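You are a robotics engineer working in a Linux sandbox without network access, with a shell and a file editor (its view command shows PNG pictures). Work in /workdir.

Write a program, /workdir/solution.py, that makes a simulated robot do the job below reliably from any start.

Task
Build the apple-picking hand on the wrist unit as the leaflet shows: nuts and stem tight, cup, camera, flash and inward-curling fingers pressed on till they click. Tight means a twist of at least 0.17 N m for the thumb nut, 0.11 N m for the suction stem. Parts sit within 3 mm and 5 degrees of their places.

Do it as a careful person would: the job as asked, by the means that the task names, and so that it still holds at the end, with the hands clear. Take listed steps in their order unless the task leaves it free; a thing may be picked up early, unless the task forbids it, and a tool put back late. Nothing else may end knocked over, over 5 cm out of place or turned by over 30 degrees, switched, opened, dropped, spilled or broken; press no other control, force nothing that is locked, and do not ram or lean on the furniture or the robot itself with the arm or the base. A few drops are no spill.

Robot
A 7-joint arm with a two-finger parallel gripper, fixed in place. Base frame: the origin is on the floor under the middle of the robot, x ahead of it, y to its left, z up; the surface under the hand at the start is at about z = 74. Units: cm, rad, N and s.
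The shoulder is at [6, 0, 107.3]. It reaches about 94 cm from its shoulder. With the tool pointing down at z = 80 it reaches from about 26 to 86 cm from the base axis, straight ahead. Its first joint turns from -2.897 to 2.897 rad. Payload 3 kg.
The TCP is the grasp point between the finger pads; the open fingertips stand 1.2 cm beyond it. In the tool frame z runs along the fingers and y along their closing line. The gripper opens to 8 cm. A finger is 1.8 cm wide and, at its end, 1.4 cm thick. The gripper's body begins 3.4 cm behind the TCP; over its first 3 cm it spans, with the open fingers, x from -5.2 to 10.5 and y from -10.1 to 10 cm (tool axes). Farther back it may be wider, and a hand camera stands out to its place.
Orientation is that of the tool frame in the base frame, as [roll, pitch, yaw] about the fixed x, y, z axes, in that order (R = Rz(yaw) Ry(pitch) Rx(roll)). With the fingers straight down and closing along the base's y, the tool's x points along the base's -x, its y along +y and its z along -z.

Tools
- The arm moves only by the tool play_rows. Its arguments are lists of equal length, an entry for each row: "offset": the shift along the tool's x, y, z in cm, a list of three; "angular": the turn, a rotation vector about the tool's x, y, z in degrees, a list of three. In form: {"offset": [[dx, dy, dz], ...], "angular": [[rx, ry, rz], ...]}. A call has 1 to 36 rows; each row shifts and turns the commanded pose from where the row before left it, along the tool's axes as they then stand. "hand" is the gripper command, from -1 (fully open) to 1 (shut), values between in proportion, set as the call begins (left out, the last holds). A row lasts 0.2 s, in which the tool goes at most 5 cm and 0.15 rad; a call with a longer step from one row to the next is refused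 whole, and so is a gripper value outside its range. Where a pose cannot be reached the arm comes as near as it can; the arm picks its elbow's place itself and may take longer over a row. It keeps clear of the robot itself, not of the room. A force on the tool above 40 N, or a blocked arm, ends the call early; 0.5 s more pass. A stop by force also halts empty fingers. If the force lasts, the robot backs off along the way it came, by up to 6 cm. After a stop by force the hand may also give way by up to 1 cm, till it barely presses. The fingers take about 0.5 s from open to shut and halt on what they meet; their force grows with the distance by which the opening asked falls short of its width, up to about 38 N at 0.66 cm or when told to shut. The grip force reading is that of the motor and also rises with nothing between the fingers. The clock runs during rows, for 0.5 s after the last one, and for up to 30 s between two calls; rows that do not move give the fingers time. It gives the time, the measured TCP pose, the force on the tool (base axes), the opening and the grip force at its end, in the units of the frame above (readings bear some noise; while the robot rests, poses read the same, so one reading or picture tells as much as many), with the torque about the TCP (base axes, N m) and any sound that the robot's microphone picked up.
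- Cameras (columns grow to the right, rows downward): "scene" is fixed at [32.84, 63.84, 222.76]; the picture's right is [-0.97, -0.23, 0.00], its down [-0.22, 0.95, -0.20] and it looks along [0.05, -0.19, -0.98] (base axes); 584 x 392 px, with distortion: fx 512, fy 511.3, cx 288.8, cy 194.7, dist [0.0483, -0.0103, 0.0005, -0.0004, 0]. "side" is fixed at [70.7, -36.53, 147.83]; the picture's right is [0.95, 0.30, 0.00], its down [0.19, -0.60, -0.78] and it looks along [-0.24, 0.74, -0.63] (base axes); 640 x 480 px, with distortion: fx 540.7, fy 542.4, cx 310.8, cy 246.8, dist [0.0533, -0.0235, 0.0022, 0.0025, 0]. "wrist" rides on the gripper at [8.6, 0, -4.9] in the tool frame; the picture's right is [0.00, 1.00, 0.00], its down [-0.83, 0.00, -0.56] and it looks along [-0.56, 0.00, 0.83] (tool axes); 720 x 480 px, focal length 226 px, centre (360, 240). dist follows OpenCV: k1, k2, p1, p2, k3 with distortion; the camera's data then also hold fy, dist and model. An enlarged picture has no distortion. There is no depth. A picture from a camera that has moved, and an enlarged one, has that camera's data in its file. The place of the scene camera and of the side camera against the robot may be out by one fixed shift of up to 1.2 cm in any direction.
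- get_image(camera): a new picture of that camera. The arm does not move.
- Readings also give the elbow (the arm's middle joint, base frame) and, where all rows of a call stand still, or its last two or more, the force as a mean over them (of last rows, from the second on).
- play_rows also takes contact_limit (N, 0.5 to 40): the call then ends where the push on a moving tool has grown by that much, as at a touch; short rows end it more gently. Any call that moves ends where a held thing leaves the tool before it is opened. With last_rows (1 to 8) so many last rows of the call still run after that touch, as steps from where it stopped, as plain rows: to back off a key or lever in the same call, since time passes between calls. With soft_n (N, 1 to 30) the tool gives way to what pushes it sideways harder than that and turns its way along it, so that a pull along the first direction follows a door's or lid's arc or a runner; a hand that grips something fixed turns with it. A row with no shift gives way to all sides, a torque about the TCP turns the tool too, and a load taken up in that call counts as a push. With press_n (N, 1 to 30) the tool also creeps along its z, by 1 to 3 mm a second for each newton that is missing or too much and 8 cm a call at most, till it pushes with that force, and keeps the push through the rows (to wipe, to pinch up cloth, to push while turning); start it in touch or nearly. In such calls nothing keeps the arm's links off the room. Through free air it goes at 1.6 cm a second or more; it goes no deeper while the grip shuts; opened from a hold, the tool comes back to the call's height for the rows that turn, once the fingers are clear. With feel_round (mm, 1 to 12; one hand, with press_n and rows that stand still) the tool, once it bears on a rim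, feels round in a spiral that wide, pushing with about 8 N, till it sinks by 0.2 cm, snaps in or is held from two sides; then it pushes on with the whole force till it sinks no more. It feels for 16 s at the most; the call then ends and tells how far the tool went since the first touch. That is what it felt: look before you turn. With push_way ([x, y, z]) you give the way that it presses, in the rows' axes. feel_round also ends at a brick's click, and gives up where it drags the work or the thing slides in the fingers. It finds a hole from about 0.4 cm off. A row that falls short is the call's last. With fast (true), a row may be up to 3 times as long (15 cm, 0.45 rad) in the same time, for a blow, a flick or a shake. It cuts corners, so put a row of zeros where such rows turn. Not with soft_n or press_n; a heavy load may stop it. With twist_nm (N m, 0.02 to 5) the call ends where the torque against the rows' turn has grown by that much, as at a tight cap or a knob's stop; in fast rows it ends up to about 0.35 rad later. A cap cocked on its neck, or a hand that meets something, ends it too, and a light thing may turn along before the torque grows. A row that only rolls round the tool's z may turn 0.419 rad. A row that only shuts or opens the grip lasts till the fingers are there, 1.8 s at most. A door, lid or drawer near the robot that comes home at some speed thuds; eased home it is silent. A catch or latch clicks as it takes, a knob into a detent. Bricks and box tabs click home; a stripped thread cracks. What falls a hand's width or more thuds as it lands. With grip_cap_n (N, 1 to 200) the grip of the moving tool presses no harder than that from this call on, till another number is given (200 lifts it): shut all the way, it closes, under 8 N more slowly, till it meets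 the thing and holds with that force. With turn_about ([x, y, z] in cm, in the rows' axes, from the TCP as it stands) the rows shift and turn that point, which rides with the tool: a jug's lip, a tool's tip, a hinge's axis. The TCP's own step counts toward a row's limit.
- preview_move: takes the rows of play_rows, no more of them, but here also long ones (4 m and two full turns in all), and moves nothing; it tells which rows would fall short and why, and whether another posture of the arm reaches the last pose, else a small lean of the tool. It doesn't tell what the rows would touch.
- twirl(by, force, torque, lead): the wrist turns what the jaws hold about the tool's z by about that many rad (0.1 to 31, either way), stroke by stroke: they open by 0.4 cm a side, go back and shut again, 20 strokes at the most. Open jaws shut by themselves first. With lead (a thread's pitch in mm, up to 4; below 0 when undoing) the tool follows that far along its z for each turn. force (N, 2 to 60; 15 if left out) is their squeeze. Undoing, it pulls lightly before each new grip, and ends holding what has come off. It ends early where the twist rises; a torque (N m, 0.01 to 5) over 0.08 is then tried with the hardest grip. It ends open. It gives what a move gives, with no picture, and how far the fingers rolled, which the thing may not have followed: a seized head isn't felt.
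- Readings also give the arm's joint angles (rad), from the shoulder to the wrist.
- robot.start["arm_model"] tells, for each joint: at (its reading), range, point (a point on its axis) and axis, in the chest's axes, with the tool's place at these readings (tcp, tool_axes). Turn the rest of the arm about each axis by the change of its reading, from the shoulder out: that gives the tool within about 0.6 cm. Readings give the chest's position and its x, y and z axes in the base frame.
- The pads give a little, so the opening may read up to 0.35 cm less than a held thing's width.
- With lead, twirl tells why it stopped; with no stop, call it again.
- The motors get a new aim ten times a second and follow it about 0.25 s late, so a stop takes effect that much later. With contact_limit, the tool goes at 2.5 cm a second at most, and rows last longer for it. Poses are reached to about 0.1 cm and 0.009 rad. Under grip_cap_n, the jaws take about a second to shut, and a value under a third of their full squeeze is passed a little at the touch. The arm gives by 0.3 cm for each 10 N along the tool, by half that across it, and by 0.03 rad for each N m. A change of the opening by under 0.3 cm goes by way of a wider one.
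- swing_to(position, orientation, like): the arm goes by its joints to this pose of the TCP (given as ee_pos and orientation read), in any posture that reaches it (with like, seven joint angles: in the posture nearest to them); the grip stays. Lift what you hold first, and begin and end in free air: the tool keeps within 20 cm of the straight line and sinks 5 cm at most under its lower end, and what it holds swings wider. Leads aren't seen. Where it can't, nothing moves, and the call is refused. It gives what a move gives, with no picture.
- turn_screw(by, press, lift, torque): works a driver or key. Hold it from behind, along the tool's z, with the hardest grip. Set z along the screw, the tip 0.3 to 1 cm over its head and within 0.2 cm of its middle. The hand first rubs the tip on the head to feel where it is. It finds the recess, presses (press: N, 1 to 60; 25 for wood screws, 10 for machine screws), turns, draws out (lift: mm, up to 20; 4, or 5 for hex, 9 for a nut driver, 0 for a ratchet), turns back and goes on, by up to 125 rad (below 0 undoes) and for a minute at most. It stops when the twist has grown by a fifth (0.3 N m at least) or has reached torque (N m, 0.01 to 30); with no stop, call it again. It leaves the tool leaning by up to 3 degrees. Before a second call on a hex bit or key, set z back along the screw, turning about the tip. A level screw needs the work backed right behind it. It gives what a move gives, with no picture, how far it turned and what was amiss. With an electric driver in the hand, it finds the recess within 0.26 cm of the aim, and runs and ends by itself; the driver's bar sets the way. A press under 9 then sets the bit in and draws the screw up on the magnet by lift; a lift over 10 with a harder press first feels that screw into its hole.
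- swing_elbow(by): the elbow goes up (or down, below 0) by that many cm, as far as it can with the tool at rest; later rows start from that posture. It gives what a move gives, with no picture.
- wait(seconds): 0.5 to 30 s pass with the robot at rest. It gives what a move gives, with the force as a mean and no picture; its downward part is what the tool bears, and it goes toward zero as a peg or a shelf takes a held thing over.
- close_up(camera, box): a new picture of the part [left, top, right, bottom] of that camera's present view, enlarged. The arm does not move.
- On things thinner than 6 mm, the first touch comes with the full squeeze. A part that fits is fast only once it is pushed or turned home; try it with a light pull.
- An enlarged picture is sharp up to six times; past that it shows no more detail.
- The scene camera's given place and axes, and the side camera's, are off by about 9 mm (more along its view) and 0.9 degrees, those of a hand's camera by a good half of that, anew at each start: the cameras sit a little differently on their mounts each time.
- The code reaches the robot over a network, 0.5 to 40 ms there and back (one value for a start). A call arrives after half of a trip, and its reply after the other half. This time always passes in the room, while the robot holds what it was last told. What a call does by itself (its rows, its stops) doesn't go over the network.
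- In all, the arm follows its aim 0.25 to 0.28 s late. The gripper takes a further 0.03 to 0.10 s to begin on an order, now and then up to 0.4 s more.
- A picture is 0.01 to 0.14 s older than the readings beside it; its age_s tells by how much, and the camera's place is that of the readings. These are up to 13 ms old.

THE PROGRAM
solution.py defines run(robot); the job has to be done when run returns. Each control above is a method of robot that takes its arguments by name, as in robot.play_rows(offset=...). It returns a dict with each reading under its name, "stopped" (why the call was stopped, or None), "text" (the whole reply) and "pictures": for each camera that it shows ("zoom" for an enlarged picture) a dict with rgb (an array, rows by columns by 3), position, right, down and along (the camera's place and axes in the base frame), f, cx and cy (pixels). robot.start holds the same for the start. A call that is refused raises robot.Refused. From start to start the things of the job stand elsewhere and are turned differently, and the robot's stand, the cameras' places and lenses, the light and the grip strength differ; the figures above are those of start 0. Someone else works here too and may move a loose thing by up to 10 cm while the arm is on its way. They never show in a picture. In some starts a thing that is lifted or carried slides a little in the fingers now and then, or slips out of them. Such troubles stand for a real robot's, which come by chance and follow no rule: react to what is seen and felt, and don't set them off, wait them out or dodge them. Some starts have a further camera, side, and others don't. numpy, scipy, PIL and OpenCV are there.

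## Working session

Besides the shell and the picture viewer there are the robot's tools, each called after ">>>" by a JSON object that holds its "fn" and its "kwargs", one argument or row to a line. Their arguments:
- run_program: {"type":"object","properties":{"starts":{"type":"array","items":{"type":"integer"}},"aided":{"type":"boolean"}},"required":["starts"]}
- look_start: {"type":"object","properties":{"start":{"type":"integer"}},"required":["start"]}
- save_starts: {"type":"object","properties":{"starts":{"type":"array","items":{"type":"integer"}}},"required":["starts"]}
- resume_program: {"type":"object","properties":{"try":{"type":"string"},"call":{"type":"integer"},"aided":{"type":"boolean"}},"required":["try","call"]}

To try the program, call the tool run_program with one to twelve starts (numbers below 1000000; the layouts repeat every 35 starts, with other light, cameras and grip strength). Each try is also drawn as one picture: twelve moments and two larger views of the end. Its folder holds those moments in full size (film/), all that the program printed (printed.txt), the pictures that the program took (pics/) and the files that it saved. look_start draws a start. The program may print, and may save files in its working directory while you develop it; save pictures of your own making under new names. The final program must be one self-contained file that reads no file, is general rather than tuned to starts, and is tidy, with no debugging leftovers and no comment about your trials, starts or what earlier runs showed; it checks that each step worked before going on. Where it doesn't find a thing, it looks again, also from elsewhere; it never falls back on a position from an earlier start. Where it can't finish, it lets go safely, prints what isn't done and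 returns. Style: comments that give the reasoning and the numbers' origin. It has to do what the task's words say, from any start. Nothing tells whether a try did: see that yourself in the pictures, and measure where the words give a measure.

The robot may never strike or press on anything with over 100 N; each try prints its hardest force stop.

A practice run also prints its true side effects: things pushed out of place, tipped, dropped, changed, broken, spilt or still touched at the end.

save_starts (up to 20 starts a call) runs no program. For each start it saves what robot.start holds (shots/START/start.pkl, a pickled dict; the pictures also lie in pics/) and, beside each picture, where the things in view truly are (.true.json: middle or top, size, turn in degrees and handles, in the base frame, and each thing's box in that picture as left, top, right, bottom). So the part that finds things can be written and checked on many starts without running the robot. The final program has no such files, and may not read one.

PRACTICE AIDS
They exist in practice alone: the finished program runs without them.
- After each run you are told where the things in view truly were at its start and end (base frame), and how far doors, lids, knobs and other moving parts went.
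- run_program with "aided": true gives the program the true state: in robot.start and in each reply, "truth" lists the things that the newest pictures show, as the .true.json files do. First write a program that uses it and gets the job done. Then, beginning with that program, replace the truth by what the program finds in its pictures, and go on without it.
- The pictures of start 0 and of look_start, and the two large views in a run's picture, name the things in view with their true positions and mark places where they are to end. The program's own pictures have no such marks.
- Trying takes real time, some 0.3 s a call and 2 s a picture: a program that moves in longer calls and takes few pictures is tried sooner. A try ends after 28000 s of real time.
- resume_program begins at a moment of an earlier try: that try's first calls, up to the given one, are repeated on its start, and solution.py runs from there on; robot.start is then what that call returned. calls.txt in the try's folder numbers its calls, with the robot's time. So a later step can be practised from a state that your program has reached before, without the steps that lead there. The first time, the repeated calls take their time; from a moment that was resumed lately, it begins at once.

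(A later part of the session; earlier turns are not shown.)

```bash
cd /workdir && cat dev/src/a_geometry.py dev/src/b_shapes.py
```

```text
"""Builds the apple-picking hand on the wrist unit, in the order of the leaflet.

The hand camera does all the seeing.  Every thing is described by a small solid
model, and a thing is found by laying its model's edges and colours over the
pictures.  The unit is found first and serves as the target that calibrates the
camera's mount; then the table is surveyed.  Each part is looked at again before
it is gripped, in the fingers before it goes on, and in its place afterwards.

Lengths are in cm, angles in rad, forces in N; a pose is a 4 x 4 matrix.
"""
import functools
import itertools
from dataclasses import dataclass, field

import cv2
import numpy as np
from scipy.spatial import ConvexHull
from scipy.spatial.transform import Rotation

# ---------------------------------------------------------------- geometry

X, Y, Z = np.eye(3)
TURN = 2 * np.pi
DEG = np.pi / 180


def norm(v):
    return np.linalg.norm(v, axis=-1)


def unit(v):
    return v / np.maximum(norm(v), 1e-12)[..., None]


def rot(vector):
    return cv2.Rodrigues(np.asarray(vector, float))[0]


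def rotvec(R):
    return Rotation.from_matrix(R).as_rotvec()


def rot_onto(a, b):
    """The shortest rotation that takes direction a to direction b."""
    axis = np.cross(a, b)
    return rot((unit(axis) if norm(axis) > 1e-9 else Y) * np.arctan2(norm(axis), a @ b))


def pose(position=(0, 0, 0), R=None, yaw=0.0):
    T = np.eye(4)
    T[:3, :3] = rot(yaw * Z) if R is None else R
    T[:3, 3] = position
    return T


def inv(T):
    return pose(-T[:3, :3].T @ T[:3, 3], T[:3, :3].T)


def apply(T, points):
    return np.asarray(points) @ T[:3, :3].T + T[:3, 3]


def shifted(T, by):
    return pose(T[:3, 3] + by, T[:3, :3])


def apart(A, B):
    """Distance and angle between two poses."""
    return norm(A[:3, 3] - B[:3, 3]), norm(rotvec(A[:3, :3].T @ B[:3, :3]))


def heading(angle):
    return np.array([np.cos(angle), np.sin(angle), 0.0])


def bearing_of(vector):
    return np.arctan2(vector[1], vector[0])


def yaws(n, span=TURN):
    return np.array([pose(yaw=span * k / n) for k in range(n)])


def grid(middle, radius, step):
    """Points at the height of middle, in a disc round it."""
    xy = np.mgrid[-radius:radius:step, -radius:radius:step].reshape(2, -1).T
    return middle + np.c_[xy, np.zeros(len(xy))][norm(xy) < radius]


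def thinned(points, step):
    """Indices of one point in each cube of that size."""
    return np.sort(np.unique(np.floor(points / step + 0.37), axis=0, return_index=True)[1])


def box(x0, x1, y0, y1, z0, z1):
    return np.array(list(itertools.product((x0, x1), (y0, y1), (z0, z1))), float)


def slab(hx, hy, z0, z1, x=0.0):
    return box(x - hx, x + hx, -hy, hy, z0, z1)


def lathe(*profile, at=(0, 0), n=24):
    """Corners of a round solid from (radius, z) pairs; one flat looks along +x."""
    a = (np.arange(n) + 0.5) * TURN / n
    grow = 2 / (1 + np.cos(np.pi / n))          # the polygon straddles the circle
    return np.concatenate([np.c_[at[0] + grow * r * np.cos(a), at[1] + grow * r * np.sin(a),
                                 np.full(n, z)] for r, z in profile])


def cylinder(r, z0, z1, **where):
    return lathe((r, z0), (r, z1), **where)


class Solids:
    """A union of convex solids, each given by its corners."""

    def __init__(self, corners):
        self.hulls = [ConvexHull(c) for c in corners]
        planes = [h.equations[np.unique(np.round(h.equations, 5) + 0.0, axis=0, return_index=True)[1]]
                  for h in self.hulls]
        self.planes = np.concatenate(planes)
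        self.first = np.cumsum([0] + [len(p) for p in planes[:-1]])
        self.corners = np.concatenate(corners)
        self.middle = (self.corners.min(0) + self.corners.max(0)) / 2
        self.radius = norm(self.corners - self.middle).max()

    def distances(self, points):
        """A lower bound of each point's distance from each solid; negative inside."""
        return np.maximum.reduceat(points @ self.planes[:, :3].T + self.planes[:, 3], self.first, axis=1)

    def cast(self, origins, directions):
        """How far each ray goes till it enters a solid (inf if it never does)."""
        height = origins @ self.planes[:, :3].T + self.planes[:, 3] + 0.004
        rate = directions @ self.planes[:, :3].T
        t = -height / np.where(np.abs(rate) < 1e-9, 1e-9, rate)
        enter = np.maximum(np.maximum.reduceat(np.where(rate <= -1e-9, t, 0), self.first, axis=1), 0)
        leave = np.minimum.reduceat(np.where(rate > -1e-9, t, 1e4), self.first, axis=1)
        return np.where(enter < leave, enter, np.inf).min(1)

    def hides(self, points, eye):
        way = unit(eye - points)
        return self.cast(points + 0.03 * way, way) < norm(eye - points)


class Shape(Solids):
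    """Coloured solids, with points along their edges and over their faces."""

    def __init__(self, solids, step=0.1):
        super().__init__([corners for corners, _ in solids])
        self._sample_edges(step)
        self._sample_faces(step, np.array([colour for _, colour in solids]))
        skin = np.r_[self.edge, self.face]
        self.skin = skin[thinned(skin, 3 * step)]
        self._outlooks = {}

    def _buried(self, points, owner):
        d = self.distances(points)
        d[np.arange(len(points)), owner] = 1
        return (d < 0).any(1)

    def _sample_edges(self, step):
        rows = []
        for k, hull in enumerate(self.hulls):
            normals = hull.equations[:, :3]
            for i, (triangle, neighbours) in enumerate(zip(hull.simplices, hull.neighbors)):
                for corner, j in enumerate(neighbours):
                    if j > i and normals[i] @ normals[j] < 0.99999:
                        a, b = hull.points[np.delete(triangle, corner)]
                        n = max(1, round(norm(b - a) / step))
                        rows += [(k, *(a + (b - a) * (m + 0.5) / n), *unit(b - a), *normals[i], *normals[j])
                                 for m in range(n)]
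        rows = np.array(rows)
        owner, (P, along, n1, n2) = rows[:, 0].astype(int), np.split(rows[:, 1:], 4, axis=1)
        # An edge doesn't show where other solids cover both its faces, or carry one on flush.
        cos, e = (n1 * n2).sum(1, keepdims=True), 0.004
        b1 = self._buried(P + e * n1 + 3 * e * unit(n1 * cos - n2), owner)
        b2 = self._buried(P + e * n2 + 3 * e * unit(n2 * cos - n1), owner)
        keep = ~((b1 & b2) | ((b1 | b2) & ~self._buried(P + 2 * e * unit(n1 + n2), owner)))
        self.edge, self.along, self.n1, self.n2 = P[keep], along[keep], n1[keep], n2[keep]
        self.sharp = cos[keep, 0] < 0.88        # blunter edges show only as an outline

    def _sample_faces(self, step, colours):
        triangles = np.concatenate([h.points[h.simplices] for h in self.hulls])
        normals = np.concatenate([h.equations[:, :3] for h in self.hulls])
        owner = np.concatenate([np.full(len(h.simplices), k) for k, h in enumerate(self.hulls)])
        area = norm(np.cross(triangles[:, 1] - triangles[:, 0], triangles[:, 2] - triangles[:, 0])) / 2
        random = np.random.default_rng(0)
        i = random.choice(len(area), int(area.sum() / (1.5 * step) ** 2), p=area / area.sum())
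        P = (triangles[i] * random.dirichlet((1, 1, 1), len(i))[..., None]).sum(1)
        keep = thinned(P, 2.5 * step)
        keep = keep[~self._buried(P[keep] + 0.004 * normals[i[keep]], owner[i[keep]])]
        self.face, self.normal, self.colour = P[keep], normals[i[keep]], colours[owner[i[keep]]]

    def edges_from(self, eye):
        """Indices of the edge points that show from there."""
        way = eye - self.edge
        f1, f2 = (way * self.n1).sum(1) > 0, (way * self.n2).sum(1) > 0
        i = np.flatnonzero(np.where(self.sharp, f1 | f2, f1 ^ f2))
        return i[~self.hides(self.edge[i], eye)]

    def faces_from(self, eye):
        """Indices of the face points that show from there, each as often as its slant allows."""
        slant = (unit(eye - self.face) * self.normal).sum(1)
        i = np.flatnonzero(slant > 0.15 + 0.85 * (np.arange(len(slant)) * 0.618 % 1))
        return i[~self.hides(self.face[i], eye)]

    def outlook(self, eye):
        """A few of the edge and face points that show from about that side, kept for reuse."""
        key = tuple(np.round(unit(eye - self.middle) * 5))
        if key not in self._outlooks:
            eye = self.middle + 35 * unit(np.array(key))
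            edges, faces = self.edges_from(eye), self.faces_from(eye)
            few = int(np.clip(12 * self.radius, 40, 120))
            self._outlooks[key] = tuple(i[np.linspace(0, len(i) - 1, min(n, len(i))).astype(int)]
                                        for i, n in ((edges, few), (faces, few // 2)))
        return self._outlooks[key]


# ---------------------------------------------------------------- the things
# All sizes were measured on enlarged pictures of the things.  A part's frame has its origin
# in the middle of its underside and z up; the unit's frame lies on the table, with x toward
# the flash's bracket and y toward the leaflet.

PALE, DARK, RED, WARM, GREEN, BLUE, ANY = range(7)

STUDS = (30 * DEG, 150 * DEG, 270 * DEG)        # bearings round the unit's shaft
CHANNELS = (90 * DEG, 210 * DEG, 330 * DEG)
STUD_CIRCLE = 4.8
DISC_TOP = 5.8
BRACKET_TOP = 4.6
PEG_OUT = 9.7
PLATE = (8.46, 6.97, 0.8)                       # half length, half width, height
BOARD = (9.0, 3.5, 1.17)


def hole(r, z, at=(0, 0)):
    """A hole shows only by its rim, so it is a wafer of no set colour."""
    return cylinder(r, z - 0.02, z + 0.012, at=at, n=16), ANY


def turned(bearings, solids):
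    return [(apply(pose(yaw=a), corners), colour) for a in bearings for corners, colour in solids]


def unit_shape():
    solids = [(slab(*PLATE[:2], 0, PLATE[2]), RED),
              (cylinder(4.8, PLATE[2], 1.95), PALE), (cylinder(4.15, 1.95, 5.2), PALE),
              (cylinder(6.19, 5.2, DISC_TOP, n=48), DARK),
              (slab(11.39, 2.27, 4.1, BRACKET_TOP), PALE),
              (cylinder(0.59, DISC_TOP, 9.7, n=16), PALE),
              (lathe((0.4, 9.7), (0.4, 10.7), (0.3, 10.8), n=16), PALE),
              (lathe((0.5, BRACKET_TOP), (0.5, 5.57), (0.35, 5.77), at=(PEG_OUT, 0), n=16), PALE),
              (np.r_[slab(0.5, 0.9, BRACKET_TOP, 5.5, -PEG_OUT), slab(0.35, 0.75, 5.5, 5.8, -PEG_OUT)], PALE)]
    solids += [(cylinder(0.4, PLATE[2], 0.9, at=at, n=8), PALE)
               for at in itertools.product((-7.24, 7.24), (-5.71, 5.71))]
    stud = dict(at=(STUD_CIRCLE, 0), n=12)
    solids += turned(STUDS, [(cylinder(0.64, DISC_TOP, 7.45, **stud), PALE),
                             (lathe((0.29, 7.45), (0.29, 9.37), (0.21, 9.45), **stud), PALE)])
    # A channel is three walls, each with a lip that flares outward.
    knee, lip = 6.35, 6.72
    walls = [box(5.67, 5.82, -1.05, 1.05, DISC_TOP, knee),
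             np.r_[box(5.67, 5.82, -1.05, 1.05, knee, knee), box(5.8, 5.97, -1.05, 1.05, lip, lip)]]
    for side in ((1, 1, 1), (1, -1, 1)):
        walls += [side * box(2.4, 5.96, 1.05, 1.2, DISC_TOP, knee),
                  side * np.r_[box(2.4, 5.96, 1.05, 1.2, knee, knee), box(2.4, 5.96, 1.19, 1.36, lip, lip)]]
    return Shape(solids + turned(CHANNELS, [(wall, PALE) for wall in walls]), step=0.14)


def leaflet_shape():
    """A board that leans back from its lower edge, the origin, over a flat foot."""
    leaning = pose(R=rot(-32 * DEG * X))
    return Shape([(apply(leaning, box(-21.3, 21.3, 0, 0.3, 0, 31.3)), PALE),
                  (box(-21.2, 21.2, 0.3, 16.6, 0, 0.2), ANY)], step=0.35)


def board_shape():
    return Shape([(slab(*BOARD[:2], 0, BOARD[2]), WARM)]
                 + [(cylinder(0.45, BOARD[2], 2.1, at=(x, 0), n=8), ANY) for x in (-6, 0, 6)], step=0.14)


def finger_shape():
    """A square socket and a blade of four straight pieces that curls toward -x."""
    knots = ((1.96, -0.37, 0.6), (4.55, 0.31, 1.29), (7.03, 0.5, 1.5), (9.22, -0.1, 0.9), (10.83, -1.2, -0.2))
    blade = [box(inner, outer, -0.89, 0.89, z, z) for z, inner, outer in knots]
    pad = [box(inner - 0.28, inner, -0.85, 0.85, z, z) for z, inner, _ in knots[2:]]
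    return Shape([(slab(0.99, 0.99, 0, 1.96), PALE)]
                 + [(np.r_[a, b], PALE) for a, b in zip(blade, blade[1:])]
                 + [(np.r_[a, b], GREEN) for a, b in zip(pad, pad[1:])])


@dataclass(eq=False)
class Kind:
    """A kind of thing.

    fold:  how many turns about its z look the same; 0 for a round thing.
    lies:  the directions that may point down when it has fallen over.
    holds: where the jaws may take it: (middle of the zone, closing line, width, how unwelcome).
    """
    name: str
    shape: Shape
    colour: int
    count: int = 1
    fold: int = 1
    lies: tuple = ()
    holds: tuple = ()

    def rest(self, down):
        """Its pose on level ground, on the side of its hull that faces about that way."""
        faces = ConvexHull(self.shape.corners).equations
        face = faces[np.argmax(faces[:, :3] @ unit(np.array(down, float)))]
        return pose(-face[3] * Z, np.eye(3) if face[2] < -0.999 else rot_onto(face[:3], -Z))

    def twins(self):
        """The turns about its z that leave it the same."""
        return yaws(self.fold or 24)


def hold(z, width, x=0.0, line=Y, cost=0.0):
    return np.array([x, 0, z]), unit(np.array(line, float)), width, cost


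UNIT = Kind('wrist unit', unit_shape(), DARK)
LEAFLET = Kind('leaflet', leaflet_shape(), PALE)
PEG_BOARD = Kind('peg board', board_shape(), WARM, fold=2)

GEAR = Kind('drive gear', Shape([(cylinder(1.84, 0, 1.54), WARM), hole(0.63, 1.54)]), WARM,
            fold=0, lies=(X,), holds=(hold(0.8, 3.68),))
KNUCKLE = Kind('knuckle block', Shape([
    (box(-1.79, -0.17, -0.97, 0.97, 0, 1.6), BLUE), (box(-0.17, 1.79, -0.97, 0.97, 0, 2.4), BLUE),
    (np.r_[slab(0.5, 0.58, 2.4, 3.6, 0.8), slab(0.37, 0.45, 3.8, 3.8, 0.8)], PALE)]), BLUE,
    count=3, lies=(Y, -Y, X, -X, (-0.7, 0, 0.7)),
    holds=(hold(1.5, 1.94, x=0.8), hold(1.0, 3.58, line=X, cost=2.0)))
COVER = Kind('three-armed cover', Shape(
    [(cylinder(3.16, 0, 0.58, n=32), PALE), (cylinder(1.37, 0.58, 2.2), PALE), hole(0.665, 2.2)]
    + turned((0, TURN / 3, 2 * TURN / 3), [(box(2.5, 4.3, -0.89, 0.89, 0, 0.58), PALE),
                                           (cylinder(1.01, 0, 0.58, at=(STUD_CIRCLE, 0), n=16), PALE),
                                           hole(0.365, 0.58, (STUD_CIRCLE, 0))])), PALE,
    fold=3, holds=tuple(hold(1.45, 2.74, line=heading(a * DEG)) for a in range(0, 60, 15)))
NUT = Kind('thumb nut', Shape([(cylinder(0.62, 0, 1.13, n=16), WARM), (cylinder(1.22, 1.13, 2.46), RED),
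                               hole(0.3, 2.46)]), RED,
           count=3, fold=0, lies=(X, (0.88, 0, -0.47), Z), holds=(hold(1.8, 2.44),))
STEM = Kind('suction stem', Shape([(lathe((1.19, 0), (1.19, 2.1), (1.1, 2.19)), WARM),
                                   (lathe((0.45, 2.19), (0.45, 3.0), (0.33, 3.16), n=16), WARM)]), WARM,
            fold=0, lies=(X,), holds=(hold(1.2, 2.38),))
CUP = Kind('suction cup', Shape([(cylinder(0.98, 0, 1.1), GREEN),
                                 (lathe((0.98, 1.1), (1.7, 1.56), (0.98, 1.9)), GREEN),
                                 (lathe((0.98, 1.9), (1.8, 2.25), (0.98, 2.55)), GREEN),
                                 (lathe((0.98, 2.43), (1.8, 2.85), (1.8, 2.93)), GREEN)]), GREEN,
           fold=0, lies=(Z, X, (0.9, 0, -0.42)), holds=(hold(2.4, 3.6),))
FLASH = Kind('flash head', Shape([(cylinder(1.39, 0, 3.2), WARM), (cylinder(1.09, 3.2, 3.27), PALE)]), WARM,
             fold=0, lies=(X, Z), holds=(hold(2.0, 2.78),))
CAMERA = Kind('fruit camera', Shape([(slab(1.25, 2.17, 0, 3.0), DARK)] + [
    solid for y in (-1.1, 1.1)
    for solid in ((cylinder(0.72, 3.0, 3.32, at=(0, y), n=16), ANY), hole(0.53, 3.32, (0, y)))]), DARK,
    fold=2, lies=(X, Y, Z), holds=(hold(2.0, 4.34), hold(2.0, 2.5, line=X)))
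FINGER = Kind('curved finger', finger_shape(), PALE, count=3, lies=(Y, -Y, (1, 0, -0.07), -X),
              holds=(hold(9.4, 1.78, x=0.2), hold(8.1, 1.78, x=0.6, cost=0.5), hold(5.8, 1.78, x=0.9, cost=1.0),
                     hold(5.0, 0.99, x=0.84, line=(1, 0, -0.08), cost=2.0)))

PARTS = (KNUCKLE, NUT, CUP, FLASH, GEAR, STEM, CAMERA, COVER, FINGER)


def jaw_corners(opening):
    """The two jaws in the tool frame: a tip that carries the pad, and a shank that flares."""
    h = opening / 2
    tip = np.r_[box(-0.9, 0.9, h, h + 1.45, 1.2, 1.2), box(-0.95, 0.95, h, h + 1.6, -0.65, -0.65)]
    shank = np.r_[box(-0.95, 0.95, h + 0.1, h + 1.6, -0.65, -0.65), box(-1.05, 1.05, h + 0.1, h + 2.7, -3.5, -2.3)]
    return [corners * (1, side, 1) for side in (1, -1) for corners in (tip, shank)]


def hand_corners():
    """The gripper's body, the box on its back, and the hand camera on its strut."""
    camera = apply(pose((9.3, 0, -6.5), rot(-34 * DEG * Y)), slab(1.35, 1.35, -1.35, 1.35))
    return [np.r_[slab(2.1, 10.2, -3.4, -3.4), slab(3.1, 10.4, -11.3, -8)],
            box(-5.2, -2, -1.7, 1.7, -8.6, -5), camera,
            np.r_[slab(0.6, 0.6, -7.6, -6.4, 9), slab(0.6, 0.6, -13, -10.5, 2.5)]]


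@dataclass(eq=False)
class Thing:
    """A thing in the room.  It is loose until it is built in, or if it is never to be moved, fixed."""
    kind: Kind
    pose: np.ndarray
    loose: bool = False

    @property
    def place(self):
        return self.pose[:3, 3]

    @property
    def middle(self):
        return apply(self.pose, self.kind.shape.middle)

    @property
    def corners(self):
        return apply(self.pose, self.kind.shape.corners)

    @property
    def skin(self):
        return apply(self.pose, self.kind.shape.skin)

    @property
    def upright(self):
        return self.pose[2, 2] > np.cos(10 * DEG)

    def sides(self):
        """The sides on which a fallen thing may be laid, beginning with the one it lies on."""
        sides = [down for down in self.kind.lies if abs(down[2]) < 0.5 and not self.upright]
        return sorted(sides, key=lambda down: self.pose[2, :3] @ down)

    def distance(self, points):
        return self.kind.shape.distances(apply(inv(self.pose), points)).min(1)
```

```bash
cd /workdir && cat dev/src/d_arm.py dev/src/e_scene.py
```

```text
# ---------------------------------------------------------------- the arm

# Link lengths from the arm's model: shoulder to elbow, elbow to wrist, the wrist's offset from
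# the tool's axis, and from there to the TCP.  The forearm's own axis is bent down by KINK.
UPPER_ARM, FOREARM, WRIST_OFFSET, TOOL_LENGTH, KINK = 32.66, 39.28, 8.8, 20.7, 12.1 * DEG
ROW_SHIFT, ROW_TURN, ROW_ROLL, ROWS = 4.5, 0.14, 0.41, 36       # just within a call's limits
GIVE = np.array([0.015, 0.015, 0.03])                           # cm for each N, in the tool's axes


class Trouble(Exception):
    """A step went wrong in a way that a new look and a new try may mend."""


@dataclass
class Posture:
    """How the arm stands, elbow up, for a place and a direction of the tool."""
    hub: np.ndarray         # where the wrist's offset meets the tool's axis
    wrist: np.ndarray
    elbow: np.ndarray
    zero: np.ndarray        # the tool's axes with the last joint at zero
    slack: float            # how much farther the arm could stretch
    bend: float             # the sixth joint; the wrist is singular where it is zero


class Arm:
    """The robot's controls, in terms of poses.  It keeps track of the commanded pose, the aim."""

    def __init__(self, robot):
        self.robot = robot
        start, model = robot.start, robot.start['arm_model']
        self.shoulder = np.array(start['chest position']) + np.array(model['point'][0]) @ start['chest axes']
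        self.roll_range = np.array(model['range'][6])
        self.lens = Lens()
        self.heard = []
        self._read(start)
        self.aim = self.at

    def _read(self, reply):
        self.reply, self.stopped = reply, reply['stopped']
        self.at = pose(reply['ee_pos'], Rotation.from_euler('xyz', reply['orientation']).as_matrix())
        self.width = reply['grip_width']
        self.force = np.array(reply.get('mean force', reply['contact_force']))
        self.last_joint = reply['joint angles'][6]
        if reply.get('heard'):
            self.heard.append(str(reply['heard']))

    # -- kinematics

    def posture(self, position, way):
        hub = position - TOOL_LENGTH * way
        back = unit((self.shoulder - hub) * (1, 1, 0))
        side = first = unit(back - (back @ way) * way)
        for _ in range(4):                      # the wrist's offset lies in the forearm's plane
            wrist = hub + WRIST_OFFSET * side
            span, out = norm(wrist - self.shoulder), unit(wrist - self.shoulder)
            up = unit(Z - out[2] * out)
            along = (UPPER_ARM ** 2 - FOREARM ** 2 + span ** 2) / (2 * span)
            elbow = self.shoulder + along * out + np.sqrt(max(UPPER_ARM ** 2 - along ** 2, 0)) * up
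            forearm = rot(KINK * np.cross(up, out)) @ unit(wrist - elbow)
            athwart = (forearm @ way) * way - forearm
            side = unit(athwart + 0.1 * side)
        bend = np.arctan2(norm(athwart), forearm @ way) * (1 if athwart @ first > 0 else -1)
        return Posture(hub, wrist, elbow, np.c_[side, np.cross(way, side), way], UPPER_ARM + FOREARM - span, bend)

    def roll_of(self, T, posture=None):
        """The last joint's angle for a pose, counted about the middle of its range."""
        x = T[:3, 0] @ (posture or self.posture(T[:3, 3], T[:3, 2])).zero
        middle = self.roll_range.mean()
        return (np.arctan2(x[1], x[0]) - middle + np.pi) % TURN - np.pi + middle

    def rolled(self, position, way, roll):
        return pose(position, self.posture(position, way).zero @ rot(roll * Z))

    def strain(self, T):
        """How near a pose is to the arm's limits: about 0 when far, inf when beyond."""
        posture = self.posture(T[:3, 3], T[:3, 2])
        room = np.abs(self.roll_of(T, posture) - self.roll_range.mean()) - np.ptp(self.roll_range) / 2
        if not (0.6 < posture.slack < 45 and posture.bend > 0.1 and room < -0.15):
            return np.inf
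        return (0.5 * max(0, 4 - posture.slack) + 5 * max(0, 0.5 - posture.bend)
                + 3 * max(0, room + 0.5) + 0.1 * (room + np.pi))

    def eased(self, T):
        """That pose, drawn in and rolled just so far that the arm takes it with ease."""
        position, way = T[:3, 3].copy(), T[:3, 2]
        while self.posture(position, way).slack < 3 and norm((position - self.shoulder)[:2]) > 40:
            position += unit((self.shoulder - position) * (1, 1, 0))
        roll = self.roll_of(pose(position, T[:3, :3]))
        return self.rolled(position, way, np.clip(roll, *(self.roll_range + (0.35, -0.35))))

    def line(self, goal, step=ROW_SHIFT, start=None):
        """Poses, a row apart, straight to a goal that is turned by little."""
        start = self.aim if start is None else start
        shift, turn = goal[:3, 3] - start[:3, 3], rotvec(start[:3, :3].T @ goal[:3, :3])
        n = int(max(1, np.ceil(norm(shift) / step), np.ceil(norm(turn) / ROW_TURN)))
        return [pose(start[:3, 3] + shift * k / n, start[:3, :3] @ rot(turn * k / n)) for k in range(1, n + 1)]

    def swing(self, start, goal):
        """Poses from start to goal, both included, that roll the way the last joint allows."""
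        rolls = self.roll_of(start), self.roll_of(goal)
        n = int(max(2, norm(goal[:3, 3] - start[:3, 3]) / 2, abs(rolls[1] - rolls[0]) / 0.1,
                    norm(goal[:3, 2] - start[:3, 2]) / 0.1))
        mixes = [(1 - t) * start + t * goal for t in np.linspace(0, 1, n + 1)]
        return [self.rolled(T[:3, 3], unit(T[:3, 2]), roll) for T, roll in zip(mixes, np.linspace(*rolls, n + 1))]

    def paced(self, path):
        """Rows along a path of poses, each as long as a row may be."""
        path = [self.aim] + list(path)
        lengths = [max(d / ROW_SHIFT, a / ROW_TURN) for d, a in map(apart, path, path[1:])]
        marks = np.r_[0, np.cumsum(lengths)]
        rows = []
        for mark in np.linspace(0, marks[-1], int(marks[-1]) + 2)[1:]:
            k = min(np.searchsorted(marks, mark, 'right'), len(lengths)) - 1
            t, (a, b) = (mark - marks[k]) / max(lengths[k], 1e-9), path[k:k + 2]
            rows.append(pose((1 - t) * a[:3, 3] + t * b[:3, 3], a[:3, :3] @ rot(t * rotvec(a[:3, :3].T @ b[:3, :3]))))
        return rows

    # -- moving

    def _rows(self, poses):
        steps = [inv(a) @ b for a, b in zip([self.aim] + poses, poses)]
        return dict(offset=[s[:3, 3].round(4).tolist() for s in steps],
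                    angular=[(rotvec(s[:3, :3]) / DEG).round(4).tolist() for s in steps])

    def can_follow(self, poses):
        """Asks the robot whether it would get through these poses, which may lie far apart."""
        try:
            return not self.robot.preview_move(**self._rows(poses)).get('would fall short')
        except self.robot.Refused:
            return True                         # too long to be previewed; the move itself will tell

    def _relaxed(self):
        """Where the tool would be if nothing pushed it."""
        R = self.at[:3, :3]
        return self.at[:3, 3] - R @ (GIVE * (self.force @ R))

    def play(self, poses, opening=None, **options):
        """Runs a row to each pose; tells whether all of them ran."""
        if opening is not None:
            options['hand'] = float(np.clip(1 - opening / 4, -1, 1))
        for k in range(0, len(poses), ROWS):
            some = poses[k:k + ROWS]
            far = apart(self.aim, some[-1])[0] > 10
            self._read(self.robot.play_rows(**self._rows(some), **options))
            # The robot doesn't tell its aim.  It stays within 0.1 cm and 0.01 rad of the readings,
            # so it is taken from them where they differ more, and drawn toward them on long ways.
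            position, R = some[-1][:3, 3], some[-1][:3, :3]
            turn = rotvec(R.T @ self.at[:3, :3])
            if self.stopped or 'press_n' in options or norm(position - self._relaxed()) > 0.25:
                position = self._relaxed()
            self.aim = pose(position, R @ rot(turn * (1 if norm(turn) > 0.035 else 0.3 * far)))
            if self.stopped:
                return False
        return True

    def roll(self, by, lead=0.0, wait=0, **options):
        """Turns the tool about its z, following a thread of that pitch, after some rows for the jaws."""
        n = int(abs(by) / ROW_ROLL) + 1
        return self.play([self.aim] * wait + [self.aim @ pose(lead * by * k / n / TURN * Z, yaw=by * k / n)
                                              for k in range(1, n + 1)], **options)

    def twirl(self, **options):
        self._read(self.robot.twirl(**options))
        self.aim = self.at

    def rest(self, rows=2, **options):
        return self.play([self.aim] * rows, **options)

    def move(self, goal, step=ROW_SHIFT, **options):
        return self.play(self.line(goal, step), **options)

    def home_in(self, goal, point=(0, 0, 0), **options):
        """Goes the last bit to a goal in three moves, and takes out the mean error that their ends show.

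        The joints stick and slip by about 0.05 cm anew with each move, so one reading tells
        little.  The error is judged at a point that rides with the tool.
        """
        meant, shift, turn = self.aim, np.zeros(3), np.zeros(3)
        for k in (1, 2, 3):
            shift += (apply(meant, point) - apply(self.at, point)) / k
            turn += rotvec(meant[:3, :3] @ self.at[:3, :3].T) / (k + 1)
            meant = pose(meant[:3, 3] + (goal - meant)[:3, 3] / (4 - k), goal[:3, :3])
            anchor = apply(meant, point)
            if not self.move(pose(anchor + shift, rot(turn)) @ pose(-anchor) @ meant, **options):
                return False
        return True

    # -- looking

    def view(self, picture, aim):
        """The readings of the tool and of its camera differ by a shift that stays the same."""
        self.lens.offsets.append((self.at @ CAMERA_ON_TOOL)[:3, 3] - picture['position'])
        return View(picture, self.lens, self.width, aim)

    def look(self, points, border=0.0):
        """A picture of just the part of the camera's view that holds those points, or None."""
        given = self.robot.start['pictures']['wrist']
        size = np.array(given['rgb'].shape[1::-1])
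        q = apply(inv(self.at @ CAMERA_ON_TOOL @ self.lens.mount), points)
        q = q[q[:, 2] > 1]
        if len(q) == 0:
            return None
        uv = (given['cx'], given['cy']) + given['f'] * q[:, :2] / q[:, 2:]
        spare = 4 + border * given['f'] / q[:, 2].mean()
        low, high = np.clip(uv.min(0) - spare, 0, size), np.clip(uv.max(0) + spare, 0, size)
        if (high - low < 8).any():
            return None
        share = np.clip(((high - low) / size).max(), 1 / 6, 1)          # sharp up to six times
        span = np.ceil(share * 120).astype(int) * size // 120
        corner = np.clip(np.round((low + high - span) / 2), 0, size - span).astype(int)
        reply = self.robot.close_up(camera='wrist', box=[*corner.tolist(), *(corner + span).tolist()])
        return self.view(reply['pictures']['zoom'], np.mean(points, axis=0))


def pointing_down(position, bearing, pitch=0.0):
    """A tool pose with its camera toward that bearing; pitch swings the tips toward the camera's side."""
    return pose(position, rot(bearing * Z) @ rot(np.pi * X) @ rot(pitch * Y))


# ---------------------------------------------------------------- the scene

# A thing in plain view has a likeness of 0.6 to 0.85; a wrong model on it stays under 0.55.
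SURE, LIKELY, GONE = 0.58, 0.47, 0.36


def best_matches(kind, turns, spots, views, slack, how_many):
    """The best few matches that lie apart from each other, as things."""
    scores, poses = matches(kind, turns, spots, views, slack)
    chosen, top = [], scores.max(initial=0)
    while len(chosen) < how_many and len(spots) and scores.max() > max(0.2, top / 2):
        k = np.argmax(scores)
        chosen.append(Thing(kind, poses[k]))
        scores[norm(spots - spots[k]) < 6 * slack] = 0
    return chosen


def find_unit(view, near, height):
    """The unit is a dark disc over a red plate; its edges tell it from the leaflet's pictures."""
    view.forget()
    spots = grid(np.r_[near[:2], height], 90, 1.0)
    for colour, ring, share in ((DARK, lathe((4, DISC_TOP), n=12), 0.25), (RED, lathe((8, PLATE[2])), 0.04)):
        v, u, shown = view.sample(spots[:, None] + ring)
        spots = spots[((view.classes[v, u] == colour) & shown).mean(1) > share]
    found = best_matches(UNIT, yaws(36), spots, [view], 0.5, 2)
    found += [Thing(UNIT, thing.pose @ pose(yaw=np.pi)) for thing in found]     # it is nearly two-sided
    for thing in found:
        fit(thing, [view], reaches=(1, 0.5, 0.3))
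    scores = [likeness(thing, [view])[0] for thing in found]
    return found[np.argmax(scores)] if found and max(scores) > 0.33 else None


class Scene:
    """What is known to stand on the table."""

    def __init__(self, wrist_unit):
        self.unit = wrist_unit
        self.things = [wrist_unit]
        self.outline = None

    @property
    def table(self):
        return self.unit.place[2]

    def at(self, x, y, z=0.0):
        """A point given in the unit's frame."""
        return apply(self.unit.pose, (x, y, z))

    def of_kind(self, kind):
        return [thing for thing in self.things if thing.kind is kind]

    def besides(self, *some):
        return [thing for thing in self.things if thing not in some]

    def missing(self):
        return [kind for kind in (PEG_BOARD,) + PARTS if len(self.of_kind(kind)) < kind.count]

    def grounded(self, spots):
        """The spots at the height of what they lie on: the table, the unit's plate or the peg board."""
        spots = np.c_[spots[:, :2], np.full(len(spots), self.table)]
        for thing, size in [(self.unit, PLATE)] + [(board, BOARD) for board in self.of_kind(PEG_BOARD)]:
            spots[(np.abs(apply(inv(thing.pose), spots)[:, :2]) < size[:2]).all(1), 2] = self.table + size[2]
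        return spots

    def inland(self, points):
        """How far inside the table's edge the points are."""
        return -(points[:, :2] @ self.outline[:, :2].T + self.outline[:, 2]).max(1)

    def _prepare(self, views):
        for view in views:
            view.forget()
            for thing in self.things:
                view.learn(thing.kind.shape, thing.pose)

    def trace_table(self, views):
        """The table is the grey round the unit; a cell that any view shows as grass is not on it."""
        self._prepare(views)
        cells = self.unit.place + np.dstack([*np.mgrid[-75:76, -75:76], np.zeros((151, 151))])
        grey, grass = np.zeros((2, 151, 151), int)
        for view in views:
            v, u, shown = view.sample(cells)
            grey += shown & (view.classes[v, u] == PALE)
            grass += shown & (view.classes[v, u] == GRASS)
        on = ((grey > 0) & (grass == 0)) | (norm(cells - self.unit.place) < 14)
        labels = cv2.connectedComponents(cv2.morphologyEx(on.astype(np.uint8), cv2.MORPH_OPEN, np.ones((5, 5))))[1]
        self.outline = ConvexHull(cells[labels == labels[75, 75]][:, :2]).equations

    def find_leaflet(self, views):
        """It faces the robot from behind the unit."""
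        self._prepare(views)
        turns = [pose(R=self.unit.pose[:3, :3]) @ pose(yaw=a * DEG) for a in range(-24, 25, 3)]
        found = best_matches(LEAFLET, turns, grid(self.at(0, 26), 26, 1.0), views, 0.8, 3)
        for thing in found:
            fit(thing, views, self.things, reaches=(2, 1, 0.5, 0.3))
        if found:
            self.things.append(max(found, key=lambda thing: likeness(thing, views, self.things)[0]))
        return bool(found)

    def _promising(self, spots, views, colour):
        """The spots round which most views show that colour, and edges that no known thing explains."""
        ring = np.r_[lathe((0.5, 1.0), n=4), lathe((1.1, 1.2), n=10)]
        raised = spots[:, 2:] > self.table + 0.5        # there a known thing is always the background
        votes, voters = np.zeros((2, len(spots)))
        for view in views:
            v, u, shown = view.sample(spots[:, None] + ring)
            known = cv2.dilate(np.isfinite(view.depth).astype(np.uint8), np.ones((3, 3)))[v // CELL, u // CELL]
            telling = shown & (raised | (known == 0))
            edges = ((view.ridges(0.25).max(0)[v, u] > 150) & telling).sum(1) >= 3
            coloured = ((view.classes[v, u] == colour) & shown).sum(1) >= (2 if colour == PALE else 5)
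            votes += edges & coloured
            voters += telling.mean(1) > 0.5
        return spots[votes > 0.55 * np.maximum(voters, 1)]

    def _intrudes(self, thing):
        skin = thing.skin
        return any(norm(other.middle - thing.middle) < other.kind.shape.radius + thing.kind.shape.radius
                   and other.distance(skin).min() < -0.25 for other in self.things)

    def _candidates(self, kind, spots, views):
        """Poses of that kind on these spots, standing or fallen, each with its likeness."""
        found, wanted = [], kind.count - len(self.of_kind(kind))
        for down in (-Z,) + kind.lies:
            if sum(score > SURE + 0.05 for score, _ in found) >= wanted:
                break
            rest, standing = kind.rest(down), down[2] == -1
            arm = norm((apply(rest, kind.shape.corners) - apply(rest, Z))[:, :2]).max()
            slack = 0.25 if arm < 4.5 else 0.5  # large things are sought in coarser steps
            if kind.fold == 0 and abs(down[2]) == 1:
                turns, ways = [rest], SLIDE
            else:
                span = TURN / kind.fold if standing else TURN
                turns, ways = [T @ rest for T in yaws(int(span * max(arm, 3) / (3 * slack)), span)], LEVEL
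            some = spots[thinned(spots, 1.4 * slack)]
            for thing in best_matches(kind, turns, some, views, slack, wanted + 2):
                thing.loose = kind in PARTS
                seeing = [view for view in views if view.frames(thing.middle)]
                fit(thing, seeing, self.things, ways, (2.5 * slack, 1.5 * slack, 0.25))
                if not standing and kind is FINGER:     # it may lean on something
                    fit(thing, seeing, self.things, FREE, (0.6, 0.3))
                score, sights = likeness(thing, seeing, self.things)
                # A fallen pose must be clearly better than a standing one to be believed.
                found.append((score * sights / (sights + 0.1) - (0 if standing else 0.03), thing))
        return found

    def discover(self, views, middle, radius, least=SURE):
        """Seeks the missing things in that disc; returns those that it has added to the scene."""
        spots = self.grounded(grid(middle, radius, 0.35))
        spots = spots[self.inland(spots) > 1.5]
        self._prepare(views)
        added = []
        # The board may carry others, and grey things show best once the coloured ones are explained.
        for kinds in ((PEG_BOARD,), PARTS[:-2], (COVER,), (FINGER,)):
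            kinds = [kind for kind in kinds if kind in self.missing()]
            spots = self.grounded(spots)
            promising = {colour: self._promising(spots, views, colour) for colour in {k.colour for k in kinds}}
            found = [c for kind in kinds for c in self._candidates(kind, promising[kind.colour], views)]
            for score, thing in sorted(found, key=lambda c: -c[0]):
                if score > least and thing.kind in self.missing() and not self._intrudes(thing):
                    self.things.append(thing)
                    added.append(thing)
                    for view in views:
                        view.learn(thing.kind.shape, thing.pose)
        return added
```

```bash
cd /workdir && cat dev/src/f_plan.py
```

```text
# ---------------------------------------------------------------- planning

# The arm errs by 0.1 cm and the seeing by less; the body and the leaflet are modelled more roughly.
HAND_MARGINS, LEAFLET_MARGIN = np.repeat((0.18, 0.5), 4), 0.8   # for the jaws' and the body's solids
PAD = (0.9, -0.65, 1.2)                                         # half width; from, to along the tool's z
BODY = np.concatenate(hand_corners())
TALLEST = 11.0                                                  # a standing finger


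@dataclass(eq=False)
class Seat:
    """A part's place on the unit.

    guide:  the height at which it meets what leads it there.
    early:  how far over its place it is let go, or stops on its thread.
    click:  whether it is pressed on.
    torque: for a screwed part, the twist that it is tightened with; grip is the TCP's height on it.
    """
    kind: Kind
    pose: np.ndarray
    guide: float
    early: float = 0.0
    click: bool = False
    torque: float = 0.0
    grip: float = 0.0


def seats():
    """The leaflet's steps 2 to 9, in the unit's frame."""
    def out(radius, bearing, z):
        return pose(radius * heading(bearing) + z * Z, yaw=bearing)

    # The gear slides its last 4 mm by itself, since the jaws can't follow between the channels.
    # The screwed parts are gripped so high that the turning jaws pass over their neighbours,
    # and tightened with a third more than the least twist (0.17 and 0.11 N m).
    return ([Seat(GEAR, out(0, 0, DISC_TOP), 10.8, early=0.4)]
            + [Seat(KNUCKLE, out(3.8, a, DISC_TOP), 7.35) for a in CHANNELS]
            + [Seat(COVER, out(0, STUDS[0], 7.45), 10.8)]
            + [Seat(NUT, out(STUD_CIRCLE, a, 8.03), 9.45, early=0.6, torque=0.23, grip=2.85) for a in STUDS]
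            + [Seat(STEM, out(0, 0, 9.65), 10.8, early=0.4, torque=0.15, grip=2.3),
               Seat(CUP, out(0, 0, 11.84), 12.8, click=True),
               Seat(CAMERA, out(-PEG_OUT, 0, BRACKET_TOP), 5.8, click=True),
               Seat(FLASH, out(PEG_OUT, 0, BRACKET_TOP), 5.8, click=True)]
            + [Seat(FINGER, out(4.6, a, 8.2), 9.6, click=True) for a in CHANNELS])


@dataclass(eq=False)
class Grasp:
    pose: np.ndarray        # of the tool, in the part's frame
    width: float
    cost: float = 0.0


@functools.cache
def grasps(kind):
    """All grasps at a kind's holds: from every side round the closing line, at several depths."""
    surface, found = np.r_[kind.shape.edge, kind.shape.face], []
    for middle, line, width, cost in kind.holds:
        for y, pitch, back in itertools.product((line, -line)[:2 if kind.fold else 1],
                                                np.arange(0, 360, 15) * DEG, np.arange(0, 1.6, 0.3)):
            z = rot(pitch * y) @ unit(y[2] * y - Z)
            T = pose(middle - back * z, np.c_[np.cross(y, z), y, z])
            p = apply(inv(T), surface)
            p = p[(np.abs(p[:, 0]) < PAD[0]) & (p[:, 2] > PAD[1]) & (p[:, 2] < PAD[2])]
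            touched = [p[side * p[:, 1] > width / 2 - 0.07] for side in (1, -1)]
            if min(map(len, touched)) < 3:
                continue
            # A firm grasp touches along some length, and not just with the pads' very ends.
            span = min(norm(np.ptp(t[:, ::2], axis=0)) for t in touched)
            depth = min(PAD[2] - t[:, 2].min() for t in touched)
            if span > 0.55 and depth > 0.4:
                found.append(Grasp(T, width, cost + 0.3 * back + 1.5 * max(0, 1.2 - span) + 2 * max(0, 1.1 - depth)))
    return found


@functools.cache
def hand_skin(opening):
    return Shape([(corners, ANY) for corners in jaw_corners(opening) + hand_corners()], step=0.5).skin


@functools.lru_cache(2000)
def swept_hand(narrowest, widest, sweep):
    """The space that the hand takes with its jaws between two openings, moving by sweep in its own axes."""
    solids = [np.r_[a, b] for a, b in zip(jaw_corners(narrowest), jaw_corners(widest))] + hand_corners()
    return Solids([np.r_[corners, corners + sweep] for corners in solids])


def legs(way):
    """Start and run of each leg of a way out, which leads through its offsets and then straight up."""
    corners = [np.zeros(3), *way, way[-1] + 15 * Z]
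    return [(a, b - a) for a, b in zip(corners, corners[1:])]


def link_balls(T, posture):
    """Balls (middles, radii) that cover the wrist and the forearm."""
    ends = [apply(T, -15 * Z), posture.hub, apply(T, -26 * Z), (posture.hub + posture.wrist) / 2]
    forearm = [posture.wrist + (posture.elbow - posture.wrist) * t for t in (0, 0.15, 0.3, 0.45, 0.6)]
    return np.array(ends + forearm), np.array([5.5, 6, 6, 6.5] + [7.5] * 5)


def lean_of(tools):
    """How far tool poses are from pointing straight down."""
    return np.arccos(np.clip(-tools[..., 2, 2], -1, 1))


def lean_cost(lean):
    return 3 * lean + 0.7 * (lean > 0.1)


class Obstacles:
    """The skins of some things near a place, and the table."""

    def __init__(self, things, near, table=-np.inf):
        points = np.concatenate([np.c_[thing.skin, np.full(len(thing.skin), LEAFLET_MARGIN * (thing.kind is LEAFLET))]
                                 for thing in things] + [np.zeros((0, 4))])
        close = norm((points[:, :3] - near)[:, :2]) < 24
        self.points, self.margins = points[close, :3], points[close, 3]
        self.coarse = points[thinned(points[:, :3], 2.0), :3]
        self.table = table

    def _gap(self, solids, T, margins=0.0):
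        corners = apply(T, solids.corners)
        i = np.flatnonzero(self.points[:, 2] > corners[:, 2].min() - 1)
        p = apply(inv(T), self.points[i])
        near = ((p > solids.corners.min(0) - 1.5) & (p < solids.corners.max(0) + 1.5)).all(1)
        return (solids.distances(p[near]) - margins - self.margins[i[near], None]).min(initial=1.0)

    def hand_gap(self, T, narrowest, widest, way):
        """The room that is left round the hand on that way out, beyond its margins."""
        hand = swept_hand(narrowest, widest, (0, 0, 0))
        gap = min(apply(T, hull.points)[:, 2].min() - self.table - margin
                  for hull, margin in zip(hand.hulls, HAND_MARGINS))
        for start, run in legs(way):
            if gap > 0:
                hand = swept_hand(narrowest, widest, tuple(np.round(run @ T[:3, :3], 1)))
                gap = min(gap, self._gap(hand, shifted(T, start), HAND_MARGINS))
        return gap

    def lets_out(self, thing, way):
        """Whether a part gets out that way, coming no nearer to anything than it is."""
        shape, T = thing.kind.shape, thing.pose
        least = min(0.15, self._gap(shape, T) - 0.08)
        return all(self._gap(Solids([np.r_[hull.points, hull.points + run @ T[:3, :3]] for hull in shape.hulls]),
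                             shifted(T, start)) > least for start, run in legs(way))

    def links_clear(self, T, posture):
        middles, radii = link_balls(T, posture)
        high = self.coarse[self.coarse[:, 2] > (middles[:, 2] - radii).min() - 1]
        return (middles[:, 2] - radii > self.table + 0.5).all() and (norm(high[:, None] - middles) > radii + 1).all()

    def hides(self, point, eye):
        to_eye, p = eye - point, self.points - point
        share = np.clip(p @ to_eye / (to_eye @ to_eye), 0, 1)
        return (norm(p - share[:, None] * to_eye) < 0.4).any()


@dataclass
class End:
    """The hand at one end of a transfer, and the ways out for the open and for the laden hand."""
    pose: np.ndarray
    part: np.ndarray
    opening: float
    way_open: list
    way_laden: list
    cost: float


@dataclass
class Transfer:
    thing: Thing
    grasp: Grasp
    pick: End
    put: End
    seat: Seat = None       # None where the part is only set down elsewhere


@dataclass
class Site:
    """Where a part is picked or put: its poses that serve alike, what is round it, its own ways out.

    The hand may lean up to lean there, and stand askew to the part by one of the skews.
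    """
    kind: Kind
    poses: np.ndarray
    around: Obstacles
    ways: list
    lean: float
    picking: bool
    skews: tuple = (0.0,)


class Planner:
    """Chooses grasps and ways that keep the hand, the wrist and the part off everything else."""

    def __init__(self, scene, arm):
        self.scene, self.arm = scene, arm
        self.shunned = []   # tool poses that have gone wrong

    def _end(self, site, part, T, grasp):
        """The hand at T on the part in that pose, if there is room for it."""
        around, back = site.around, -T[:3, 2]
        ways = [[4 * Z]] if back[2] > 0.99 else [[4 * back], [4 * Z], [4 * unit(back * (1, 1, 0))]]
        laden = next((way for way in site.ways if around.hand_gap(T, grasp.width, grasp.width, way) > 0), None)
        if laden is None or not around.links_clear(T, self.arm.posture(T[:3, 3], T[:3, 2])):
            return None
        thing = Thing(site.kind, part)
        itself = Obstacles([thing], thing.place)
        cost = (len(laden) > 1) + (site.picking and around.hides(thing.middle, apply(T, (8.6, 0, -9))))
        best = None
        for spare, way in itertools.product((1.6, 0.8), ways):
            opening = min(grasp.width + spare, 8.0)
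            gap = around.hand_gap(T, opening, opening, way)
            end = End(T, part, opening, way, laden, cost + 3 * max(0, 0.4 - gap) + 0.5 * (site.picking and spare < 1))
            if gap > 0 and (not best or end.cost < best.cost - 0.1) and itself.hand_gap(T, opening, opening, way) > 0:
                best = end
        return best

    def _best_end(self, site, grasp, bound):
        """The cheapest end for a grasp at a site, if one is cheaper than the bound."""
        arm, options = self.arm, []
        for part, skew in itertools.product(site.poses, site.skews):
            T = part @ grasp.pose
            T[:3, :3] = rot(skew * Z) @ T[:3, :3]
            cost = lean_cost(lean_of(T)) + 5 * abs(skew)
            if lean_of(T) < site.lean and cost < bound and apply(T, BODY)[:, 2].min() > self.scene.table:
                shunned = sum(d < 1.5 and a < 0.5 for d, a in (apart(T, bad) for bad in self.shunned))
                options.append((cost + arm.strain(T) + 3 * shunned, part, T))
        best = None
        for cost, part, T in sorted(options, key=lambda option: option[0]):
            if cost > bound - 0.3 * bool(best):
                break
            end = self._end(site, part, T, grasp)
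            if end and cost + end.cost < bound:
                best, end.cost = end, cost + end.cost
                bound = end.cost
        return best

    def transfer(self, thing, goals, seat=None, lean=62 * DEG, ignoring=(), held=None):
        """The cheapest way to bring a thing to one of those poses, or None.  Held is a grasp in use."""
        scene, up = self.scene, [4 * Z]
        goal, at_pick = Thing(thing.kind, goals[0]), scene.besides(thing, *ignoring)
        at_put = at_pick if seat else scene.besides(thing)
        # On the unit the part is meant to touch what is built; only loose things hinder it there.
        if not Obstacles([t for t in at_put if t.loose or not seat], goal.place).lets_out(goal, up):
            return None
        put_site = Site(thing.kind, goals, Obstacles(at_put, goal.place, scene.table), [up], lean, False)
        pick_site = Site(thing.kind, thing.pose @ thing.kind.twins(), Obstacles(at_pick, thing.place, scene.table),
                         [up], 62 * DEG, True)
        # Where a part is only taken to a better place, the closing jaws may turn it into line.
        if not seat and thing.kind.fold and goal.upright == thing.upright:
            pick_site.skews = np.radians((0, 15, -15, 28, -28))
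        if not held and not pick_site.around.lets_out(thing, up):   # first out sideways from under a bracket
            outward = bearing_of(thing.place - scene.unit.place)
            slides = [[0.3 * Z, 0.3 * Z + 4 * heading(outward + a * DEG)] for a in (0, 30, -30, 60, -60, 90, -90)]
            pick_site.ways = [way for way in slides if pick_site.around.lets_out(thing, way)][:3]

        sites = (put_site,) if held else (put_site, pick_site)
        ranked = []
        for grasp in [held] if held else grasps(thing.kind):
            leans = [lean_of(site.poses @ grasp.pose).min() for site in sites]
            if all(least < site.lean for least, site in zip(leans, sites)):
                ranked.append((grasp.cost + sum(map(lean_cost, leans)), lean_cost(leans[0]), grasp))
        best, bound, patience = None, 30.0, 8
        for least, least_put, grasp in sorted(ranked, key=lambda entry: entry[0]):
            patience -= bool(best)
            if least > bound - 0.3 or patience < 0:
                break
            pick = None if held else self._best_end(pick_site, grasp, bound - grasp.cost - least_put)
            spent = grasp.cost + (pick.cost if pick else 0)
            put = (held or pick) and self._best_end(put_site, grasp, bound - spent)
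            if put:
                best, bound = Transfer(thing, grasp, pick, put, seat), spent + put.cost
        return best

    def free_spots(self, thing):
        """A few spots of bare table in easy reach, far from other things and near to this one."""
        scene = self.scene
        spots = grid(scene.unit.place, 55, 2.0)
        out = norm((spots - self.arm.shoulder)[:, :2])
        spots = spots[(scene.inland(spots) > 8) & (out > 40) & (out < 70)]
        points = np.concatenate([other.skin[::8, :2] for other in scene.besides(thing)])
        room = np.array([norm(points - spot[:2]).min() for spot in spots])
        worth = np.where(room > 4, np.minimum(room, 14) - 0.08 * norm(spots - thing.place), -np.inf)
        chosen = []
        while len(chosen) < 3 and worth.max(initial=-np.inf) > -np.inf:
            chosen.append(spots[np.argmax(worth)])
            worth[norm(spots - chosen[-1]) < 10] = -np.inf
        return chosen

    def parking(self, thing, downs=(-Z,), **terms):
        """A transfer that sets a thing down on a free spot, with one of those sides down.

        A lying part is pointed away from the robot, since the wrist can stand it up from there.
        """
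        for down, spot in itertools.product(downs, self.free_spots(thing)):
            rest = thing.kind.rest(down)
            goals = pose(spot) @ yaws(24) @ shifted(rest, -apply(rest, thing.kind.shape.middle) * (1, 1, 0))
            outward = goals[:, :3, 2] @ unit((spot - self.arm.shoulder) * (1, 1, 0))
            plan = self.transfer(thing, goals[outward >= 0.7 * outward.max() - 1e-3], **terms)
            if plan:
                return plan
        return None

    def _hinders(self, other, plan):
        """Whether the hand or the part would meet that other thing in a transfer."""
        for end in (plan.pick, plan.put):
            alone, T = Obstacles([other], end.pose[:3, 3]), end.pose
            if not (alone.links_clear(T, self.arm.posture(T[:3, 3], T[:3, 2]))
                    and alone.hand_gap(T, end.opening, end.opening, end.way_open) > 0
                    and alone.hand_gap(T, plan.grasp.width, plan.grasp.width, end.way_laden) > 0
                    and alone.lets_out(Thing(plan.thing.kind, end.part), end.way_laden)):
                return True
        return False

    def _or_clearing(self, attempt, waiting):
        """The attempt's transfer; or, if loose parts stand in its way, one that takes one of them away."""
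        plan = attempt(())
        loose = [thing for thing in self.scene.besides(*waiting) if thing.loose]
        for some in ([thing for thing in loose if thing.kind is FINGER], loose):
            bold = attempt(some) if plan is None and some and len(waiting) < 3 else None
            for thing in some if bold else ():
                if plan is None and self._hinders(thing, bold):
                    plan = self._clearing(thing, waiting)
        return plan

    def _clearing(self, thing, waiting):
        return self._or_clearing(lambda ignoring: self.parking(thing, [-Z] + thing.sides(), ignoring=ignoring),
                                 waiting + [thing])

    def next_transfer(self, thing, seat, target):
        """The next move toward seating that thing: the seating itself, or a move that prepares it."""
        if seat.torque:                         # the hand must be free to turn all round the thread
            tools = [pointing_down(apply(target, seat.grip * Z), a) for a in np.arange(24) * TURN / 24]
            for other in self.scene.besides(thing):
                alone = Obstacles([other], target[:3, 3])
                if other.loose and min(alone.hand_gap(T, 2.0, 4.0, [Z]) for T in tools) < 0:
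                    return self._clearing(other, [thing])
        goals = shifted(target, seat.early * Z) @ thing.kind.twins()
        # A part that can't go on as it is gripped is stood up on the table first,
        # and one that can't be stood up from where it lies is laid down better.
        attempts = (lambda ignoring: self.transfer(thing, goals, seat, 32 * DEG, ignoring),
                    lambda ignoring: self.parking(thing, ignoring=ignoring),
                    lambda ignoring: self.transfer(thing, goals, seat, ignoring=ignoring),
                    lambda ignoring: self.parking(thing, thing.sides(), ignoring=ignoring))
        for attempt in attempts:
            plan = self._or_clearing(attempt, [thing])
            if plan:
                return plan
        return None

    def safe_heights(self, path, opening, held=None, in_hand=None):
        """For each pose of a path, a height of the TCP at which all passes 1.5 cm over everything."""
        scene, cell, half = self.scene, 0.5, 200
        origin = scene.unit.place[:2] - half * cell

        def cells(points):
            return tuple(np.clip((points[:, :2] - origin) / cell, 0, 2 * half - 1).astype(int).T)

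        # The floor of this map lies over any part, since one may have been moved unseen.
        tops = np.full((2 * half, 2 * half), scene.table + TALLEST, np.float32)
        for thing in scene.besides(held):
            np.maximum.at(tops, cells(thing.skin), thing.skin[:, 2])
        tops = cv2.dilate(tops, cv2.getStructuringElement(cv2.MORPH_ELLIPSE, (11, 11))) + 1.5
        carried = np.r_[hand_skin(round(opening * 2) / 2), apply(in_hand, held.kind.shape.skin) if held else [Z]]
        underside = np.r_[lathe((0.9, -0.45), (0.5, -0.9), n=12), [-Z]]
        heights = []
        for T in path:
            middles, radii = link_balls(T, self.arm.posture(T[:3, 3], T[:3, 2]))
            points = np.r_[apply(T, carried), (middles[:, None] + radii[:, None, None] * underside).reshape(-1, 3)]
            heights.append(T[2, 3] + (tops[cells(points)] - points[:, 2]).max())
        return np.array(heights)
```

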